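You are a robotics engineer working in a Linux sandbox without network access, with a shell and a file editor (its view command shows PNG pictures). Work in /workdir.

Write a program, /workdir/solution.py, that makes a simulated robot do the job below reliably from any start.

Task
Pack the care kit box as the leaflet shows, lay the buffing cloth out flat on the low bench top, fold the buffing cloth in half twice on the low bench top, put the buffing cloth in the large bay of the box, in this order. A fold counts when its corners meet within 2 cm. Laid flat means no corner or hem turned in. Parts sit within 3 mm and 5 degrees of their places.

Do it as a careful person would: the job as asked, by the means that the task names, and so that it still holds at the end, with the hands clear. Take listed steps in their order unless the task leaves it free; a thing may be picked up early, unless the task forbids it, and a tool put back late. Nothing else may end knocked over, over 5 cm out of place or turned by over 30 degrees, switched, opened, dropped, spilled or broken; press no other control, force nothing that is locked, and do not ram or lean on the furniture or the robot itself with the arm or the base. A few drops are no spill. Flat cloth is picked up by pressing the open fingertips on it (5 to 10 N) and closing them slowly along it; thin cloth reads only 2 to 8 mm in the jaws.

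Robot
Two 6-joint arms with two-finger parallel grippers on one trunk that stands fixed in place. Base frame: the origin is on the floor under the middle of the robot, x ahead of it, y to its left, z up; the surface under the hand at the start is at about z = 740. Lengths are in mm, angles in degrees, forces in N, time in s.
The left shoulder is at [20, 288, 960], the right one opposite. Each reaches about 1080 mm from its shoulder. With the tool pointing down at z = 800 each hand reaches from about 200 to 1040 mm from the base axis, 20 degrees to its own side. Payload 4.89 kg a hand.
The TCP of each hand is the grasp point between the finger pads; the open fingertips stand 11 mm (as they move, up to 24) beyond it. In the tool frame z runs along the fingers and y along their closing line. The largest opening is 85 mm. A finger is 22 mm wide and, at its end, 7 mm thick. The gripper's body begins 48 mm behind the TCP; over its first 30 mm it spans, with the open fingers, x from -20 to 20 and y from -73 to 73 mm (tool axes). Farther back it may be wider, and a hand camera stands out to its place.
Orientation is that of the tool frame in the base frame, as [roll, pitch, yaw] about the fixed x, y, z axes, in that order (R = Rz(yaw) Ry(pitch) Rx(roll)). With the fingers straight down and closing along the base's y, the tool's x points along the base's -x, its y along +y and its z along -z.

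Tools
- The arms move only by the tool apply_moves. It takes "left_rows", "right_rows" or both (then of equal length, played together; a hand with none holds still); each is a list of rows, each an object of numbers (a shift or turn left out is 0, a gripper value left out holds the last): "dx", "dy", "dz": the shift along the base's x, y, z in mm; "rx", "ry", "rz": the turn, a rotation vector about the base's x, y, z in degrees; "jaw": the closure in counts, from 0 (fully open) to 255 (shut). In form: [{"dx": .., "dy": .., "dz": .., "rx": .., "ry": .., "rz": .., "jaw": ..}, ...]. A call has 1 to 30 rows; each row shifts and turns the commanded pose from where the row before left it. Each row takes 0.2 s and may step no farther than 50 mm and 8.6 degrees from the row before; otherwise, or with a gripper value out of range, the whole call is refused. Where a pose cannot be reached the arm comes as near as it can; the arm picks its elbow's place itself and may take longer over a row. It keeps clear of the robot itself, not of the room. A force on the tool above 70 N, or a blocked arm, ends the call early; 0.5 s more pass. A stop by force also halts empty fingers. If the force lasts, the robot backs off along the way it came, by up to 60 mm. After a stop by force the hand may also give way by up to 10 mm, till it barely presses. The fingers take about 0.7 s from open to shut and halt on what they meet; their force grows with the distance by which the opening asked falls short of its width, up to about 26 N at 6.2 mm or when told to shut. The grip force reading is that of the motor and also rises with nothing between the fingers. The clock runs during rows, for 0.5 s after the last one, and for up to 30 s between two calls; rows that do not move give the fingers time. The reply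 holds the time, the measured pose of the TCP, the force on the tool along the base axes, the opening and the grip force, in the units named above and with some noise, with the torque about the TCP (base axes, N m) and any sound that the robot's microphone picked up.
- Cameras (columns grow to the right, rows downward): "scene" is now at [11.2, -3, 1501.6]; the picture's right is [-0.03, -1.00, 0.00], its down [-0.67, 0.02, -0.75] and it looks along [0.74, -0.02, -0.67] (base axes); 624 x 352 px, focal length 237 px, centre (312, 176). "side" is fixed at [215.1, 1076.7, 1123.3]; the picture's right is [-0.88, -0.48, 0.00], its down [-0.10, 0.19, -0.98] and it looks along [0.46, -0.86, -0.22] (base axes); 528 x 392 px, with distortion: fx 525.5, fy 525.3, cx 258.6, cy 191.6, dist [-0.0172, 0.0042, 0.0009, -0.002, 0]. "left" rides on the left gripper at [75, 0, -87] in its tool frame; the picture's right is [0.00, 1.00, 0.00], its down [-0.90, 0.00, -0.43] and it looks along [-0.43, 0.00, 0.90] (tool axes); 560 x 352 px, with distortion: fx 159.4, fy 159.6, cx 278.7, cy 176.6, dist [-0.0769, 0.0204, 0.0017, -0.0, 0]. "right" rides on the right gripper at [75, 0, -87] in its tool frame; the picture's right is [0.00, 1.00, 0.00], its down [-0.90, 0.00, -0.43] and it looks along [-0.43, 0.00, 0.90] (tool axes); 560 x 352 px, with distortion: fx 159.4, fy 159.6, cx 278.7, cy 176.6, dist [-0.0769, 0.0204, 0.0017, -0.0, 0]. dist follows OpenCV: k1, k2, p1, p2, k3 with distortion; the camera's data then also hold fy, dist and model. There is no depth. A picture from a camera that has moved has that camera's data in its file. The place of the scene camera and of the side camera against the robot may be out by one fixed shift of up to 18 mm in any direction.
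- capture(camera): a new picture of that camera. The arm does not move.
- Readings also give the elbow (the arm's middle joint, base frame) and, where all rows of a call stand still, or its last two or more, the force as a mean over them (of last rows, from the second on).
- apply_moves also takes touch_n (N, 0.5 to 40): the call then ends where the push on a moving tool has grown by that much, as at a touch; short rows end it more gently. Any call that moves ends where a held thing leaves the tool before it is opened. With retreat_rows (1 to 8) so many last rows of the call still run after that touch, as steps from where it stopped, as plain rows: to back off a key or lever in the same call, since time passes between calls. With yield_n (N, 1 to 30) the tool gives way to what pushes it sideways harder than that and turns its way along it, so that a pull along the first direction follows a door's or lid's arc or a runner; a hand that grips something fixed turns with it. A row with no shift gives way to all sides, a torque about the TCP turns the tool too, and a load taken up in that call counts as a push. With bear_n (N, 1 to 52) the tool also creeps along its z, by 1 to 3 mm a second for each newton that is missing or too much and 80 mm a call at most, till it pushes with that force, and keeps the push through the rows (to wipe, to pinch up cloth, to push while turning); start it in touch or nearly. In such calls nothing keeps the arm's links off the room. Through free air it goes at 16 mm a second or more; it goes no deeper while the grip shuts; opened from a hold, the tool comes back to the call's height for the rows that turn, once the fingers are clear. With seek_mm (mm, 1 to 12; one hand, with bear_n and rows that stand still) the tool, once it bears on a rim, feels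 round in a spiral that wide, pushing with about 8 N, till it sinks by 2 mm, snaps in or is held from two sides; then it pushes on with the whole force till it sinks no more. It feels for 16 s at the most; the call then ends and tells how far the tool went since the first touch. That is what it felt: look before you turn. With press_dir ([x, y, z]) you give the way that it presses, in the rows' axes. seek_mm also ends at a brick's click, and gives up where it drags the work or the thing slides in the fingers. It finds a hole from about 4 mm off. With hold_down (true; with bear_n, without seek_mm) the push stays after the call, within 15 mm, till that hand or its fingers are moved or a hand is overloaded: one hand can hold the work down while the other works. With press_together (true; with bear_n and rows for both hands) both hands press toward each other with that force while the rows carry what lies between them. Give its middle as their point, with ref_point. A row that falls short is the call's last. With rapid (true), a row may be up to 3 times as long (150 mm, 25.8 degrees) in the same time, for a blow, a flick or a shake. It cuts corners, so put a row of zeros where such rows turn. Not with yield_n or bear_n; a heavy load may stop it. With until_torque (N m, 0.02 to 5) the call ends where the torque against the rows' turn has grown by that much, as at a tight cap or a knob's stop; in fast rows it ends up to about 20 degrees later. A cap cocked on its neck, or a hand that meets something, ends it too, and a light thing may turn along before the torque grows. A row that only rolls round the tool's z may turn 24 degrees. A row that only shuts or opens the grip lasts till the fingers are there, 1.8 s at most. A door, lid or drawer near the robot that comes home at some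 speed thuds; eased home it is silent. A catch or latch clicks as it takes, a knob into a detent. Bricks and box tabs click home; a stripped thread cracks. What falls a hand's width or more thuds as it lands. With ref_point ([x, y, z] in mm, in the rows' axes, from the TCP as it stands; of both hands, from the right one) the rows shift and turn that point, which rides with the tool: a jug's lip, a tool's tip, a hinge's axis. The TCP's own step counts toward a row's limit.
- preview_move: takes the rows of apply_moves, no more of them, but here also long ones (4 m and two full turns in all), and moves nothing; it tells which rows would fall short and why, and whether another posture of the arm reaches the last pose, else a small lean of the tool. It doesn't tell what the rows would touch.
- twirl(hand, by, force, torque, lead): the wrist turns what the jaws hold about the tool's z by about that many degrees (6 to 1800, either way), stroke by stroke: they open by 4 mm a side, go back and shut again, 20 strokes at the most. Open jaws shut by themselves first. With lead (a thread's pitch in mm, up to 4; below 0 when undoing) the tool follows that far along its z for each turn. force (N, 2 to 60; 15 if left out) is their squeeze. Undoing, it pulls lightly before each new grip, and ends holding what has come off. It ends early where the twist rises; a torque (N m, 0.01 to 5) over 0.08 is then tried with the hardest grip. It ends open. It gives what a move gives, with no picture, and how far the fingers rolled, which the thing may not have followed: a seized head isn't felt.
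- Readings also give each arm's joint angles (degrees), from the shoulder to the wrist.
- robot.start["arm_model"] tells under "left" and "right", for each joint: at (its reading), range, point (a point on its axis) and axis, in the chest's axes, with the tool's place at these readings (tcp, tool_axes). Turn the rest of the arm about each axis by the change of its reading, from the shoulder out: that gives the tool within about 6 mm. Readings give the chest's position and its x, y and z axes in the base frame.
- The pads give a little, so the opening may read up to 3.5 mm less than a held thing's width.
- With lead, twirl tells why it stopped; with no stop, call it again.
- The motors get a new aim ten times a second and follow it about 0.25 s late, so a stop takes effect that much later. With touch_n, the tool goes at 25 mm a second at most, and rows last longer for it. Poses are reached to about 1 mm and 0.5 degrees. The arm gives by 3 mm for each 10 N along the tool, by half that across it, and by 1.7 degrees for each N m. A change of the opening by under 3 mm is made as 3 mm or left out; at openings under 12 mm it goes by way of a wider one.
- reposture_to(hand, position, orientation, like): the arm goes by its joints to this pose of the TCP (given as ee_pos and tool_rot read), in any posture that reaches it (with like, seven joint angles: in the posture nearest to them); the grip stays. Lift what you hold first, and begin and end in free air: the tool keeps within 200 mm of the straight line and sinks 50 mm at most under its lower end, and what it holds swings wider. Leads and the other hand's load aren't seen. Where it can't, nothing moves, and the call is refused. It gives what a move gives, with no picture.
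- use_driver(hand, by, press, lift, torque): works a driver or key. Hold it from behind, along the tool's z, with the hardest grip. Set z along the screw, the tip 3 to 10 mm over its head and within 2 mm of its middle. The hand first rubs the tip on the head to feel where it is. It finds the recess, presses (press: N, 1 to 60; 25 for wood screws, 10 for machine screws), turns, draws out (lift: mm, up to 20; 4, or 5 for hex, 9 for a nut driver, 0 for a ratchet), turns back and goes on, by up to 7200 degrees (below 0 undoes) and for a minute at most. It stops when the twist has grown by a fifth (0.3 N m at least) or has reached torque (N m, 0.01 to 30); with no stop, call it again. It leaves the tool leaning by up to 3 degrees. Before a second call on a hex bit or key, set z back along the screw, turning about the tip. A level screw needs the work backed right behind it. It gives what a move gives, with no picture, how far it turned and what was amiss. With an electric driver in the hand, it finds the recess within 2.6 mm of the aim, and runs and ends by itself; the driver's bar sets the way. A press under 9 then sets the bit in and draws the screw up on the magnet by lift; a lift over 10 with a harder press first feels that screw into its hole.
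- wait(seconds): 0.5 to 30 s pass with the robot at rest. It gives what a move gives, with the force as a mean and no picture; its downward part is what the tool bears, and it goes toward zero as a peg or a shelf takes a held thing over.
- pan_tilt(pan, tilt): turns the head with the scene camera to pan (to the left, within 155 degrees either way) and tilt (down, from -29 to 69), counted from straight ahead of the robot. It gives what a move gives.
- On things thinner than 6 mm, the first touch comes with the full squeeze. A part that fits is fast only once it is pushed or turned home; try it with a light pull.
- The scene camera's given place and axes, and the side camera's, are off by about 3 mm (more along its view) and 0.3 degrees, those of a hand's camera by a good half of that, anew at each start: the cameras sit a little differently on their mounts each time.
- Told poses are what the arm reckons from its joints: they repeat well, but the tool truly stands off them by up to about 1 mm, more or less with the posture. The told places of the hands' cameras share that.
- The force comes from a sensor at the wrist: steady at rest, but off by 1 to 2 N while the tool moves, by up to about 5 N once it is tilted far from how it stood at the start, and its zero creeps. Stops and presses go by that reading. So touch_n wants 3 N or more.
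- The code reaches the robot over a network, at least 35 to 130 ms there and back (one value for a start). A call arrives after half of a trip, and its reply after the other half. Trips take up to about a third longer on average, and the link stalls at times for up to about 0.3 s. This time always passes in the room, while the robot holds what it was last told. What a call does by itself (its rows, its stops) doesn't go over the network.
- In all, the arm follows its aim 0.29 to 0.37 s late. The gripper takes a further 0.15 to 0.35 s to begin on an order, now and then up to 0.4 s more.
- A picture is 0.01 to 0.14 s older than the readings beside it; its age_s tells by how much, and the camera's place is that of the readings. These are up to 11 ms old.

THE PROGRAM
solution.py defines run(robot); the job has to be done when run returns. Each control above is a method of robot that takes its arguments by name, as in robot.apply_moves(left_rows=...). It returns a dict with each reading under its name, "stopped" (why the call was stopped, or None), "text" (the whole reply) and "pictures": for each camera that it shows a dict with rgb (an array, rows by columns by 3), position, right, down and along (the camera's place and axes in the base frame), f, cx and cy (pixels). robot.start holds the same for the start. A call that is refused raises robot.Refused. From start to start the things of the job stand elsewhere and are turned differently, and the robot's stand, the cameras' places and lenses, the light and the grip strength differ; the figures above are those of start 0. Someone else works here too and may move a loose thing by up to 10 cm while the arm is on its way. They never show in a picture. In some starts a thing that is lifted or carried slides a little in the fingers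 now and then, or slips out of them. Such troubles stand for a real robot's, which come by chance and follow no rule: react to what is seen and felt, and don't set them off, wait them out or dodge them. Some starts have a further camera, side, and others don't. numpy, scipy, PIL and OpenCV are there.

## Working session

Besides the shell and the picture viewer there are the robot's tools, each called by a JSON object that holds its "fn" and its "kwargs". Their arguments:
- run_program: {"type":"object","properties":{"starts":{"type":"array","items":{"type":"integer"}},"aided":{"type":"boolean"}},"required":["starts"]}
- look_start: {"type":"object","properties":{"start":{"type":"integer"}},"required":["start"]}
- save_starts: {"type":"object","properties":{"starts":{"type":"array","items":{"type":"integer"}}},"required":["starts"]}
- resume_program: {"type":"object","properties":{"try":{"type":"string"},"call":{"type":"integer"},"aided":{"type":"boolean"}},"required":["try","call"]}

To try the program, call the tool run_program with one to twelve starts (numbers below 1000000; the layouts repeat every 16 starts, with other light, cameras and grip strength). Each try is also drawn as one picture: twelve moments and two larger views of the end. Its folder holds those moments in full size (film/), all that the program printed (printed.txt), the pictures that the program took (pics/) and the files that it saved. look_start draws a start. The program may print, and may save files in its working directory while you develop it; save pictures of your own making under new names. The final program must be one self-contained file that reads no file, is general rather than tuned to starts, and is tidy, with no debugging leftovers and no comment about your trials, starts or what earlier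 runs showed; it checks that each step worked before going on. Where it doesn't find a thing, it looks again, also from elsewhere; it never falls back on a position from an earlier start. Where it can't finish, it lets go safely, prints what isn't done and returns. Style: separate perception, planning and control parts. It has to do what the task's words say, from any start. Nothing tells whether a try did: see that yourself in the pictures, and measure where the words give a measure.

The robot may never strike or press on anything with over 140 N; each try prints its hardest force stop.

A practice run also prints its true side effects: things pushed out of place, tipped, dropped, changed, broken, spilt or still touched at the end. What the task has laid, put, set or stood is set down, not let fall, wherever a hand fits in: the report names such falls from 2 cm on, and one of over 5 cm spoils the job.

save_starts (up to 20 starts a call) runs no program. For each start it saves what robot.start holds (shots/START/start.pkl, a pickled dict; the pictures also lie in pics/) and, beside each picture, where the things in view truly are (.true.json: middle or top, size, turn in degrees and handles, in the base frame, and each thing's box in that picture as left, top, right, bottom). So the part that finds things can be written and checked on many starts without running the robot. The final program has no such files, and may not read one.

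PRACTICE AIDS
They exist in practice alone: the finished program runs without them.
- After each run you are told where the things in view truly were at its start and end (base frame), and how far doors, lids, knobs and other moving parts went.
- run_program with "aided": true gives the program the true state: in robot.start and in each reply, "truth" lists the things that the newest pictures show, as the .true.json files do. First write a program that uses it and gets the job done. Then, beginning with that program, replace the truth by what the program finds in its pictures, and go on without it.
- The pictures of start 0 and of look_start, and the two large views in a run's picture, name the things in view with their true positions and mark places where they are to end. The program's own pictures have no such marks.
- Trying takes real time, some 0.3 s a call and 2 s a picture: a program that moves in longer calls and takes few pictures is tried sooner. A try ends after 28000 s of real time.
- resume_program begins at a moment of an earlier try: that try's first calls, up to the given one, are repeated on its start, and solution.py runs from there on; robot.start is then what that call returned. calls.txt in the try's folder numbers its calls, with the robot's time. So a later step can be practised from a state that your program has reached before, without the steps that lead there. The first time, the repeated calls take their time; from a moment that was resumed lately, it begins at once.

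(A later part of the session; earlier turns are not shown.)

```bash
cd /workdir; R=$(ls runs | tail -1); echo $R; grep -E '^(>>|look_again|misfold|measure|grip_hem|stow|end_at_edge|is_stowed|!!|Traceback|find o)' runs/$R/log.txt | sed -E 's/ \([0-9.]+s\)$//; s/ f0.0//g; s/^(end_at_edge.*|look_again.*) TRUE.*/\1/; s/ open [0-9.]+$//' | cut -c1-190
```

```text
043_start10
find open 0.99 uneven 4.4 [927 88] 45 f0.2 | [923 -198] -47 f0.4 | [635 80] 135 f0.4 | [636 -211] -126 f0.7 TRUE [929 88 742] [636 78 745] [635 -205 748] [925 -196 742] top 752
end_at_edge exp [589 91] 135 seen [588 88] 135
end_at_edge exp [589 -201] -135 seen [588 -196] -135
grip_hem y71 o1.5/43 y-179 o1.5/43
>> gripped GAPS [277 286 292 293 400 412] TRUE [885 95 741] [593 88 748] [586 -189 750] [879 -191 743] top 750
look_again left exp [878 88] 45 seen [881 93] 43 f0.5
look_again right exp [878 -196] -45 seen [878 -189] -42 f0.8
>> landed GAPS [43 46 275 281 285 286] TRUE [893 94 741] [856 93 769] [852 -182 775] [879 -191 743] top 775
>> released GAPS [6 10 279 282 282 285] TRUE [893 94 741] [884 91 742] [883 -188 746] [879 -191 742] top 753
>> patted GAPS [2 10 282 283 285 286] TRUE [893 94 741] [884 91 742] [881 -191 741] [879 -192 741] top 753
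misfold 1 8.9 GAPS [2 10 282 283 285 286] TRUE [893 94 741] [884 91 742] [881 -191 741] [879 -192 741] top 753
measure [810.6 -47.4 744.5] yaw -1.95 tilt 0.0 size [141.9 290.6]
end_at_edge exp [589 16] 135 seen [592 22] 135
end_at_edge exp [589 -126] -135 seen [591 -121] -135
grip_hem y5 o1.9/42 y-104 o1.9/43
>> gripped GAPS [6 9 281 286 286 291] TRUE [880 -133 741] [875 -125 742] [589 -120 749] [594 -122 747] top 753
look_again left exp [882 22] 45 seen [895 9] 30 f2.2
look_again right exp [881 -121] -45 seen [879 -132] -48 f0.3
>> landed GAPS [4 8 42 43 46 47] TRUE [888 -136 741] [884 -129 742] [853 -133 772] [852 -135 769] top 772
>> released GAPS [6 8 9 9 11 12] TRUE [887 -136 741] [884 -129 742] [884 -134 749] [878 -135 749] top 760
>> patted GAPS [6 8 8 8 10 11] TRUE [887 -136 741] [884 -129 742] [885 -134 748] [879 -135 748] top 756
misfold 2 4.3 GAPS [6 8 8 8 10 11] TRUE [887 -136 741] [884 -129 742] [885 -134 748] [879 -135 748] top 756
measure [815.7 -60.1 744.5] yaw -2.27 tilt 0.0 size [143.0 146.8]
end_at_edge exp [585 73] 135 seen [589 76] 135
end_at_edge exp [585 -73] -135 seen [585 -68] -135
grip_hem y4 o3.0/43
>> gripped GAPS [6 7 9 9 10 12] TRUE [587 75 738] [591 69 740] [589 75 747] [595 75 747] top 755
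>> released GAPS [3 9 9 12 14 14] TRUE [867 388 747] [864 387 748] [870 388 755] [871 376 752] top 768
stow t=416
misfold 2 3.0 GAPS [3 7 8 12 12 13] TRUE [868 387 747] [865 387 748] [870 388 754] [871 376 752] top 771
is_stowed True
```

```bash
cd /workdir; ls dev; wc -l dev/p[0-9]*.py
```

```text
base0.py
bench.sh
brief.sh
build.sh
c1.py
c2.py
c3.py
c4.py
c5.py
cbrief.sh
cshow.py
e1.py
e10.py
e11.py
e12.py
e13.py
e14.py
e15.py
e16.py
e17.py
e18.py
e19.py
e2.py
e20.py
e21.py
e3.py
e4.py
e5.py
e6.py
e7.py
e8.py
e9.py
last.sh
lib.py
m1.py
mock.py
mont.py
p00_head.py
p05_shapes.py
p10_view.py
p12_find.py
p14_fit.py
p16_cloth.py
p20_scene.py
p30_kin.py
p32_plan.py
p34_cloth_plan.py
p40_ctl.py
p42_eyes.py
p44_pack.py
p46_cloth.py
p90_run.py
pshow.py
sub.py
t_bench.py
t_box.py
t_cal.py
t_cal0.py
t_find.py
t_plan.py
top.py
truth.py
v_drape.py
x_clog.py
x_cloth.py
x_cloth2.py
x_dbg.py
x_short.py
x_tc.py
x_util.py
   110 dev/p00_head.py
   177 dev/p05_shapes.py
    90 dev/p10_view.py
   218 dev/p12_find.py
    99 dev/p14_fit.py
   161 dev/p16_cloth.py
   144 dev/p20_scene.py
    51 dev/p30_kin.py
   273 dev/p32_plan.py
   172 dev/p34_cloth_plan.py
   140 dev/p40_ctl.py
   115 dev/p42_eyes.py
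   253 dev/p44_pack.py
   353 dev/p46_cloth.py
    99 dev/p90_run.py
  2455 total
```

```bash
cd /workdir; cat dev/p46_cloth.py
```

```text
# ======================================================================================
# Control: handling the cloth
# ======================================================================================
PRESS_DOWN = [0, 0, -1]
HIGH_LOOK_Z = 1075.0


class ClothHands:
    """What the hands can do with the cloth."""

    def __init__(self, body, eyes, scene):
        self.body, self.eyes, self.scene = body, eyes, scene

    def find(self, height=HIGH_LOOK_Z, z=CLOTH_Z):
        """Looks at the cloth from above till all its outline has been seen."""
        front = self.scene.front
        near = self.scene.cloth.mean(axis=0) if len(self.scene.cloth) else vec(front + 200, CLOTH_Y - 100, 0)
        hand, other = HANDS if near[1] > 60 else HANDS[::-1]
        self.eyes.park(other)
        region = (front - 70, -480), (front + 500, 480)
        look = lambda p, shift: self.eyes.look(hand, at_height(p + shift, height), at_height(p, BENCH_Z), yaws=(0, 30, -30))
        views = [look(near, side * (height - BENCH_Z) / 5 * Y) for side in (-1, 1)]
        for elsewhere in (vec(0, -220, 0), vec(0, 220, 0), vec(160, 0, 0), vec(-100, 0, 0)):
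            outline = Outline(views, region, z)
            if outline and outline.sure.all():
                break
            views.append(look(outline.points[~outline.sure].mean(axis=0) if outline else near + elsewhere, 0 * Y))
        sight = ClothSight(views, region, z)
        if not sight.outline:
            raise Failed("the cloth wasn't found")
        self.scene.cloth = at_height(sight.outline.middle, BENCH_Z)[None]
        return sight

    def look_again(self, hand, corner, reach=25.0):
        """A corner as the hand's camera shows it from close by, or None."""
        return Outline([self.eyes.view(hand)], around(corner.p, 90), corner.p[2]).corner_near(corner, reach)

    def pinch(self, hand, corner, later, inside=False):
        """Pinches up the cloth at a corner that is later to point along this bearing; returns the Pinch."""
        arm = self.body.arms[hand]
        pinch = plan_pinch(arm, corner, later)
        if pinch is None:
            raise Failed("the cloth is out of reach")
        self.eyes.travel(hand, tips_reaching(arm, at_height(corner.p, CLEAR_Z - 24), pinch.yaw), jaw=85)
        self.body.move(hand, pinch.tool.raised(65))
        outline = Outline([self.eyes.view(hand)], around(corner.p, 90))
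        if not outline or outline.gaps([corner.p])[0] > 25 and not inside:
            raise Failed("the cloth has moved")
        seen = outline.corner_near(corner, 25)
        if seen:
            pinch = Pinch(pinch.tool.shifted(seen.p - corner.p), pinch.yaw, pinch.out)
        self.body.move(hand, pinch.tool.raised(50 if inside else 22), jaw=PINCH_OPENING)
        self.body.touch(hand, pinch.tool.raised(-10), 4)
        closing = [{"jaw": jaw_counts(opening)} for opening in np.linspace(PINCH_OPENING, 12, 5)[1:]]
        self.body.send({hand: closing + [{"jaw": 255}, {}]}, bear_n=6, press_dir=PRESS_DOWN)
        self.body.move(hand, self.body.pose(hand).raised(20), step=15)
        if not self.has_cloth(hand):
            raise Failed("the cloth is not in the fingers")
        return pinch

    def tips(self, hand):
        return self.body.pose(hand).to_world(fingertip(0) * Z)

    def has_cloth(self, hand):
        return 0.15 < self.body.opening(hand) < 12 and self.body.squeeze(hand) > 1

    def carry(self, paths, step=30.0):
        """Moves hands that hold the cloth; they have to keep it."""
        self.body.go(paths, step=step)
        if not all(self.has_cloth(hand) for hand in paths):
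            raise Failed("the cloth slipped from the fingers")

    def unpinch(self, hand):
        """Sets the pinched cloth on the bench and spreads its pleat by opening the fingers on it."""
        self.body.touch(hand, self.body.plumb(hand, 40), 3)
        opening = [{"jaw": jaw_counts(opening)} for opening in np.linspace(0, PINCH_OPENING, 5)[1:]]
        self.body.send({hand: opening + [{}]}, bear_n=3, press_dir=PRESS_DOWN)
        self.lift_off([hand])

    def set_hem(self, margins):
        """Lets go of a hem that is held just over the bench, and pats down its corners, which keep some bend."""
        corners = {hand: self.tips(hand) + margins[hand] + 2 * X for hand in HANDS}
        self.body.send({hand: [{"jaw": jaw_counts(48)}, {}, {}] for hand in HANDS})
        self.body.go({hand: [self.body.pose(hand).backed(30)] for hand in HANDS}, step=15)
        toe, paths = toe_for(corners.values()) * 1.5, {hand: [] for hand in HANDS}
        for hand, (inset, z) in itertools.product(HANDS, ((22, 42), (22, 42), (21, 0), (21, 12), (8, 14), (8, 0), (8, 75))):
            tool = reachable_hem_tool(self.body.arms[hand], at_height(corners[hand] - inset * vec(1, SIDES[hand], 0), CLOTH_Z + z), 90, SIDES[hand], toe)
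            paths[hand].append(tool.raised(11 * abs(tool.R[2, 0]) + 7 * abs(tool.R[2, 1]) - 0.5))
        self.body.go({hand: path[:2] for hand, path in paths.items()}, jaw=0)
        self.body.go({hand: path[2:] for hand, path in paths.items()}, step=7)

    def lift_off(self, hands):
        self.body.go({hand: [self.body.pose(hand).raised(70)] for hand in hands}, step=20)

    def slide(self, frames, presses, opening=0.0, force=4.0):
        """Presses the fingertips on the cloth and slides it along the bench (see slide_paths)."""
        paths = slide_paths(self.body.arms, frames, presses, self.scene.front)
        for hand in HANDS:
            if hand not in paths:
                self.eyes.park(hand)
        for hand in sorted(paths, key=lambda hand: self.body.is_at(hand, PARKED[hand])):
            path = paths[hand] = [tool.backed(fingertip(opening) - fingertip(0)) for tool in paths[hand]]
            above = at_height(path[0].to_world(fingertip(opening) * Z), CLEAR_Z - 40)
            self.eyes.travel(hand, tips_reaching(self.body.arms[hand], above, presses[hand][1] + bearing(frames[0].R[:, 0])), jaw=opening)
        self.body.go({hand: [path[0].raised(25)] for hand, path in paths.items()})
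        for hand, path in paths.items():
            self.body.touch(hand, path[0].raised(-10), 3)
            path[:] = [tool.raised(self.body.aims[hand].p[2] - path[0].p[2]) for tool in path]
        self.body.follow(paths, step=14, bear_n=force, press_dir=PRESS_DOWN)
        self.lift_off(list(paths))
        self.scene.cloth = (frames[-1] @ frames[0].inverse()).to_world(self.scene.cloth)

    def steer(self, *frames):
        """Slides and turns the cloth as a whole, with the right hand's open fingertips on either side of a point."""
        first, last = (bearing(frames[i].R[:, 0]) for i in (0, -1))
        self.slide(frames, {"right": (np.zeros(3), wrap(first - last) / 2 - first)}, opening=85, force=5)

    def draw_to_edge(self, ends, insets):
        """Drags the cloth by the ends of a hem till that stands out over the front edge; returns them there."""
        hem, length = hem_frame(ends)
        goal = level_pose((self.scene.front - OVERHANG, CLOTH_Y, CLOTH_Z), 0)
        aside = {hand: SIDES[hand] * max(length / 2 - insets[hand] - 12, 72) for hand in HANDS}
        self.slide([hem, goal], {hand: (vec(max(40, self.scene.front + 20 - end.p[0]), aside[hand], 0), 0.0) for hand, end in ends.items()})
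        return {hand: self.end_at_edge(self.eyes.view(hand), end, SIDES[hand] * insets[hand]) for hand, end in sheet_ends(goal, (0, length)).items()}

    def end_at_edge(self, view, expected, inset, overhang=OVERHANG):
        """The end of a hem that has been drawn over the front edge, and is to be gripped inset to the right of it."""
        outline = Outline([view], around(expected.p, 110), CLOTH_Z - 4)
        y = (outline.corner_near(expected, 25) or expected).p[1]
        hem = outline.points[np.abs(outline.points[:, 1] - y + inset) < 8, 0]
        if not len(hem) or not -10 < self.scene.front - hem.min() - overhang < 13:
            raise Failed("the cloth's hem is not at the edge")
        return Corner(vec(hem.min(), y, CLOTH_Z), expected.out, expected.flaw)

    def grip_hem(self, places, toe=0.0, opening=45.0, z=BENCH_Z - 1, overhang=OVERHANG):
        """Takes the hem that stands out over the front edge. Places are {hand: (y, the camera's side)}."""
        x = self.scene.front - 1 - toe / 6
        stages = [(x - overhang - 29, 860, 60), (x - overhang - 31, 800, 45), (x - overhang - 21, z + 12, HEM_PITCH + 3)]
        self.body.go({h: [hem_tool((sx, y, sz), pitch, 0, side, toe) for sx, sz, pitch in stages] for h, (y, side) in places.items()}, jaw=opening)
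        self.body.go({h: [hem_tool((x, y, z), HEM_PITCH, 0, side, toe)] for h, (y, side) in places.items()}, step=15)
        self.body.send({hand: [{"jaw": 255}, {}] for hand in places})
        for hand in places:
            if self.body.opening(hand) > 6:         # cloth stands on edge between the pads: draw it straight and take it anew
                self.body.send({hand: [{"dx": -3, "dz": 2}, {}, {"jaw": jaw_counts(20)}, {"dx": 3, "dz": -2}, {}]})
                self.body.set_jaw(hand, 0)
        if not all(self.has_cloth(hand) for hand in places):
            raise Failed("the hem is not in the fingers")
        return {hand: vec(x, y, z) for hand, (y, _) in places.items()}

    def grip_ends(self, ends, insets):
        """Takes such a hem beside its ends ({hand: Corner}). Returns the places of the fingertips, the margins from
        these to the corners once the hem points away from the robot, and the hands' toe."""
        places = {hand: end.p[1] - SIDES[hand] * insets[hand] for hand, end in ends.items()}
        toe = toe_for(places.values())
        tips = self.grip_hem({hand: (y, SIDES[hand]) for hand, y in places.items()}, toe)
        return tips, {hand: (tips[hand] - ends[hand].p) * (1, -1, 0) for hand in HANDS}, toe

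    def trail(self, hand, yaw):
        """Lets the cloth hang from one hand and trails it down along the bench."""
        start, tips = bearing(-self.body.pose(hand).R[:, 0]), self.tips(hand)
        way = lambda along, z: vec(self.scene.front + 140, CLOTH_Y - 25 + SIDES[hand] * along, z)
        stages = [(at_height(tips, max(tips[2], 860)), start), (way(30, 1130), start), (way(-120, 1140), yaw), (way(-170, 1135), yaw),
                  (way(-110, 1080), yaw), (way(170, BENCH_Z + 55), yaw), (way(195, BENCH_Z + 35), yaw)]
        self.carry({hand: [tips_reaching(self.body.arms[hand], p, yaw) for p, yaw in stages]})
        self.scene.cloth = way(0, BENCH_Z)[None]

    def drop(self):
        """Sets down what the hands hold, opens them and draws them back."""
        holding = [hand for hand in HANDS if self.has_cloth(hand)]
        for hand in HANDS:
            now = self.body.pose(hand)
            if hand not in holding[-1:]:
                self.body.set_jaw(hand, PINCH_OPENING)
                self.body.follow({hand: [now.backed(40), Pose(at_height(now.backed(40).p, max(now.p[2], CLEAR_Z)), now.R)]})
                self.body.follow({hand: [PARKED[hand]]})
            else:
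                holding = [hand]
        for hand in holding:
            with contextlib.suppress(Failed):
                if self.body.pose(hand).p[2] > BENCH_Z + 75:
                    self.trail(hand, 0.0)
            self.unpinch(hand)


class Spreader:
    """Lays the cloth out flat: hung from both hands, it is drawn onto the bench over the front edge."""
    ROUNDS = 14

    def __init__(self, hands):
        self.hands, self.body, self.eyes, self.scene = hands, hands.body, hands.eyes, hands.scene

    def spread(self):
        """Returns the near hem of the flat cloth."""
        trouble, before, stalls, tries = "it stays folded", 0.0, 0, 0
        for number in range(self.ROUNDS):
            try:
                sight = self.hands.find()
                hem, openness = best_hem(sight), sight.openness()
                if openness < min(before + 0.02, 0.95):
                    stalls += 1 if openness > 0.6 else 2
                before = 0.0
                if is_in_box(self.scene, sight.outline):
                    self.fetch(sight)
                elif not hem or openness < 0.35 or stalls > 1:
                    stalls, tries = 0, tries + 1
                    self.open_out(first_hold(sight, max(tries - 2, 0)))
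                elif abs(bearing(hem_frame(hem)[0].R[:, 0])) > 60:
                    self.swing(sight, hem)
                elif openness > 0.95 and sight.unevenness() < 7.5 + number / 4 and sight.outline.points[:, 0].min() > self.scene.front:
                    return hem
                else:
                    self.turn_over(hem)
                    before = openness
            except Failed as failure:
                trouble, stalls = failure, stalls + 1
                self.hands.drop()
        raise Failed(f"the cloth is not laid out flat ({trouble})")

    def fetch(self, sight):
        """Takes cloth that lies badly in or on the box back to the bare bench."""
        self.hands.pinch("left", Corner(sight.outline.core - 18 * X, -X, 9.0), 180, inside=True)
        self.hands.carry({"left": [tips_reaching(self.body.arms["left"], at_height(self.hands.tips("left"), 1120), 0)]})
        self.hands.trail("left", 0.0)
        self.hands.unpinch("left")

    def swing(self, sight, hem):
        """Turns the cloth so that a hem faces the robot."""
        frame = hem_frame(hem)[0]
        start = Pose(sight.outline.core, frame.R)
        place = start.to_local(frame.p)
        self.hands.steer(start, level_pose((self.scene.front + 60 - place[0], CLOTH_Y - place[1] / 2, start.p[2]), 0))

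    def open_out(self, corner):
        """Takes one corner, trails the cloth from it, takes a second hold, and lays the cloth."""
        if plan_pinch(self.body.arms["right"], corner, -90) is None:
            start = level_pose(corner.p - 45 * corner.out, 0)
            goal = start.shifted(130 * unit(vec(self.scene.front + 100, CLOTH_Y, start.p[2]) - start.p))
            self.hands.slide([start, goal], {"right": (np.zeros(3), 0.0)})
            return
        right = self.hands.pinch("right", corner, -90)
        self.hands.trail("right", right.yaw_for(-90))
        held = self.hands.tips("right")
        middle = at_height(held + 250 * Y, BENCH_Z)
        outline = Outline([self.eyes.look("left", at_height(middle, 1040), middle, yaws=(0, 30, -30))], around(middle, 220))
        if not outline:
            raise Failed("the trailing cloth is out of sight")
        second = second_hold(outline, held)
        swing = 90 - bearing(second.p - held)
        left = self.hands.pinch("left", second, bearing(second.out) + swing)
        yaws = {"left": left.yaw + swing, "right": right.yaw_for(swing - 80)}
        self.lay(lambda hand, p, _: tips_reaching(self.body.arms[hand], p, yaws[hand]), CLOTH_Y - 25, 100, 25, stretch=80)
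        for hand in HANDS:
            self.hands.unpinch(hand)

    def turn_over(self, hem):
        """Takes the cloth by a hem and lays it anew, so that the other corners hang out and pass over the edge."""
        insets = hem_insets(hem)
        tips, margins, toe = self.hands.grip_ends(self.hands.draw_to_edge(hem, insets), insets)
        tool_at = lambda hand, p, pitch: reachable_hem_tool(self.body.arms[hand], p, pitch, SIDES[hand], toe)
        self.hands.carry({h: [tool_at(h, tips[h] + 16 * Z, HEM_PITCH), tool_at(h, tips[h] + vec(30, 0, 60), 35)] for h in HANDS}, step=20)
        self.lay(tool_at, CLOTH_Y, norm(tips["left"] - tips["right"]) / 2, OVERHANG)
        self.hands.set_hem(margins)

    def lay(self, tool_at, y, half, depth, stretch=0.0):
        """Lets the cloth hang from both hands, which hold it depth from its hem, and draws it onto the bench."""
        front = self.scene.front
        both = lambda *stages: {h: [tool_at(h, vec(front + x, y + SIDES[h] * half, z), pitch) for x, z, pitch in stages] for h in HANDS}
        self.hands.carry(both((110, 900, 60), (60, 1045, 75)))
        if stretch:
            self.body.follow({hand: [self.body.aims[hand].shifted(SIDES[hand] * stretch * Y)] for hand in HANDS}, step=5, touch_n=3)
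            half = norm(self.hands.tips("left") - self.hands.tips("right")) / 2 - 5
        end = CLOTH_SIDE - depth + 22
        self.hands.carry(both((-30, 1040, 75), (-30, 900, 75), (70, 800, 78), (end - 50, 770, 82), (end, 750, 86)))
        self.scene.cloth = vec(front + 160, CLOTH_Y, BENCH_Z)[None]


class Folder:
    """Folds the flat cloth twice, each time by a hem that stands out over the front edge, and lays it in the box."""
    ARC = ((0, 755, HEM_PITCH), (39, 790, 30), (108, 850, 55), (152, 845, 70), (224, 772, 84))     # the fingertips' x, z and pitch
    INSETS = dict.fromkeys(HANDS, HEM_INSET)
    DEPTH = 25.0        # the packet is gripped this far in
    LAYING = ((135, 155, 60), (94, 130, 60), (36, 106, 60), (-6, 82, 60), (-33, 50, 63), (-48, 13, 67))       # along the bay, height, pitch
    PATS = ((-48, 0), (-64, 0), (-48, 52), (-63, 61))      # along and across the bay

    def __init__(self, hands):
        self.hands, self.body, self.eyes, self.scene = hands, hands.body, hands.eyes, hands.scene

    def measure(self, folds):
        """The pose and size of the cloth; None unless it lies on the bench as the neat rectangle that so many folds make."""
        sight = self.hands.find(1000, CLOTH_Z + 3)
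        neat = sight.misfold(folds) < FOLD_LIMIT and not is_in_box(self.scene, sight.outline)
        return sheet_frame(sight.outline.sheet()) if neat else None

    def fold_over(self, ends, folds):
        """Grips the hem beside its ends ({hand: Corner}) and lays each on the corner across from it."""
        tips, margins, toe = self.hands.grip_ends(ends, self.INSETS)
        tool_at = lambda hand, p, z, pitch: reachable_hem_tool(self.body.arms[hand], at_height(p, z), pitch, SIDES[hand], toe)
        self.hands.carry({h: [tool_at(h, tips[h] + x * X, z, pitch) for x, z, pitch in self.ARC] for h in HANDS}, step=20)
        targets = {}
        for hand in HANDS:
            expected = Corner(at_height(ends[hand].p + CLOTH_SIDE * X, CLOTH_Z + 1), heading(45 * SIDES[hand]), 0.0)
            targets[hand] = (self.hands.look_again(hand, expected, 35) or expected).p
        goals = landings(norm(tips["left"] - tips["right"]) - 1, margins, targets, folds)
        self.hands.carry({hand: [tool_at(hand, goals[hand], 751 + toe / 5, 86)] for hand in HANDS}, step=10)
        self.hands.set_hem(margins)
        self.scene.cloth = ((targets["left"] + targets["right"]) / 2 - FOLDED_SIDE / 2 * X)[None]

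    def first_fold(self, hem):
        self.fold_over(self.hands.draw_to_edge(hem, self.INSETS), 1)

    def to_edge(self, sheet, size, y, overhang):
        """Turns folded cloth square and slides it till its near edge stands out over the bench's; returns that edge's ends there."""
        turned, goal = (level_pose((self.scene.front + x, y, sheet.p[2]), 0) for x in (norm(size) / 2 + 5, size[0] / 2 - overhang))
        self.hands.steer(sheet, turned, goal)
        self.eyes.travel("right", tips_down((self.scene.front + 46 - overhang, y, BENCH_Z + 85), 0))
        view = self.eyes.view("right")
        return {h: self.hands.end_at_edge(view, end, SIDES[h] * HEM_INSET, overhang) for h, end in sheet_ends(goal, size).items()}

    def second_fold(self, strip, size):
        if size[0] < size[1]:
            strip, size = strip @ level_pose((0, 0, 0), 90), size[::-1]
        self.fold_over(self.to_edge(strip, size, CLOTH_Y, OVERHANG), 2)

    def bay(self):
        """The pose of the middle of the large bay's floor, its x toward the right wall."""
        return self.scene.places[BOX] @ level_pose((0, LARGE_BAY_Y, BOX.half[2] - BOX.depth), 180)

    def stow(self, packet, size):
        """Takes the packet by the edge across from its last fold, so that no layer can shift, and lays it in the large bay,
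        drawing it in over the rim."""
        y = hem_frame(self.to_edge(packet @ level_pose((0, 0, 0), 180), size, 0.0, self.DEPTH))[0].p[1]
        self.eyes.park("right")
        tip = self.hands.grip_hem({"left": (y, -1)}, opening=58, z=BENCH_Z + 1, overhang=self.DEPTH)["left"]
        over = lambda along, z, pitch, across=0: hem_tool(self.bay().to_world((along, across, z)), pitch, bearing(self.bay().R[:, 0]), -1)
        rise = [hem_tool(tip + vec(dx, 0, dz), pitch, 0, -1) for dx, dz, pitch in ((0, 16, HEM_PITCH), (20, 70, 40), (60, 190, 60))]
        self.hands.carry({"left": rise + [over(190, 195, 60), over(90, 215, 60)]}, step=25)
        view, box = self.eyes.view("left"), self.scene.places[BOX]
        view.clear &= ndimage.maximum_filter(greenness(view), 7) < 0.19
        if not (self.scene.refit_box([view], box) or self.scene.find_box([view], around(box.p, 130))):
            raise Failed("the box is out of sight")
        self.hands.carry({"left": [over(140, 195, 60)] + [over(*stage) for stage in self.LAYING]}, step=15)
        self.body.send({"left": [{"jaw": jaw_counts(28)}, {}, {}]})
        self.body.move("left", self.body.pose("left").backed(self.DEPTH + 35), step=15)
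        self.body.move("left", over(self.PATS[0][0], 50, 90), jaw=0)
        self.body.move("left", *(over(along, z, 90, across) for along, across in self.PATS for z in (28, 4, 28)), over(along=-55, z=70, pitch=90), step=9)
        self.scene.cloth = self.bay().p[None]

    def is_stowed(self):
        """Whether the packet lies neatly within the large bay."""
        sight = self.hands.find(1000, self.bay().p[2] + 6)
        return sight.misfold(2) < FOLD_LIMIT and np.abs(self.bay().to_local(sight.outline.points)[:, :2]).max() < BOX.bay[0] / 2 + 4
```

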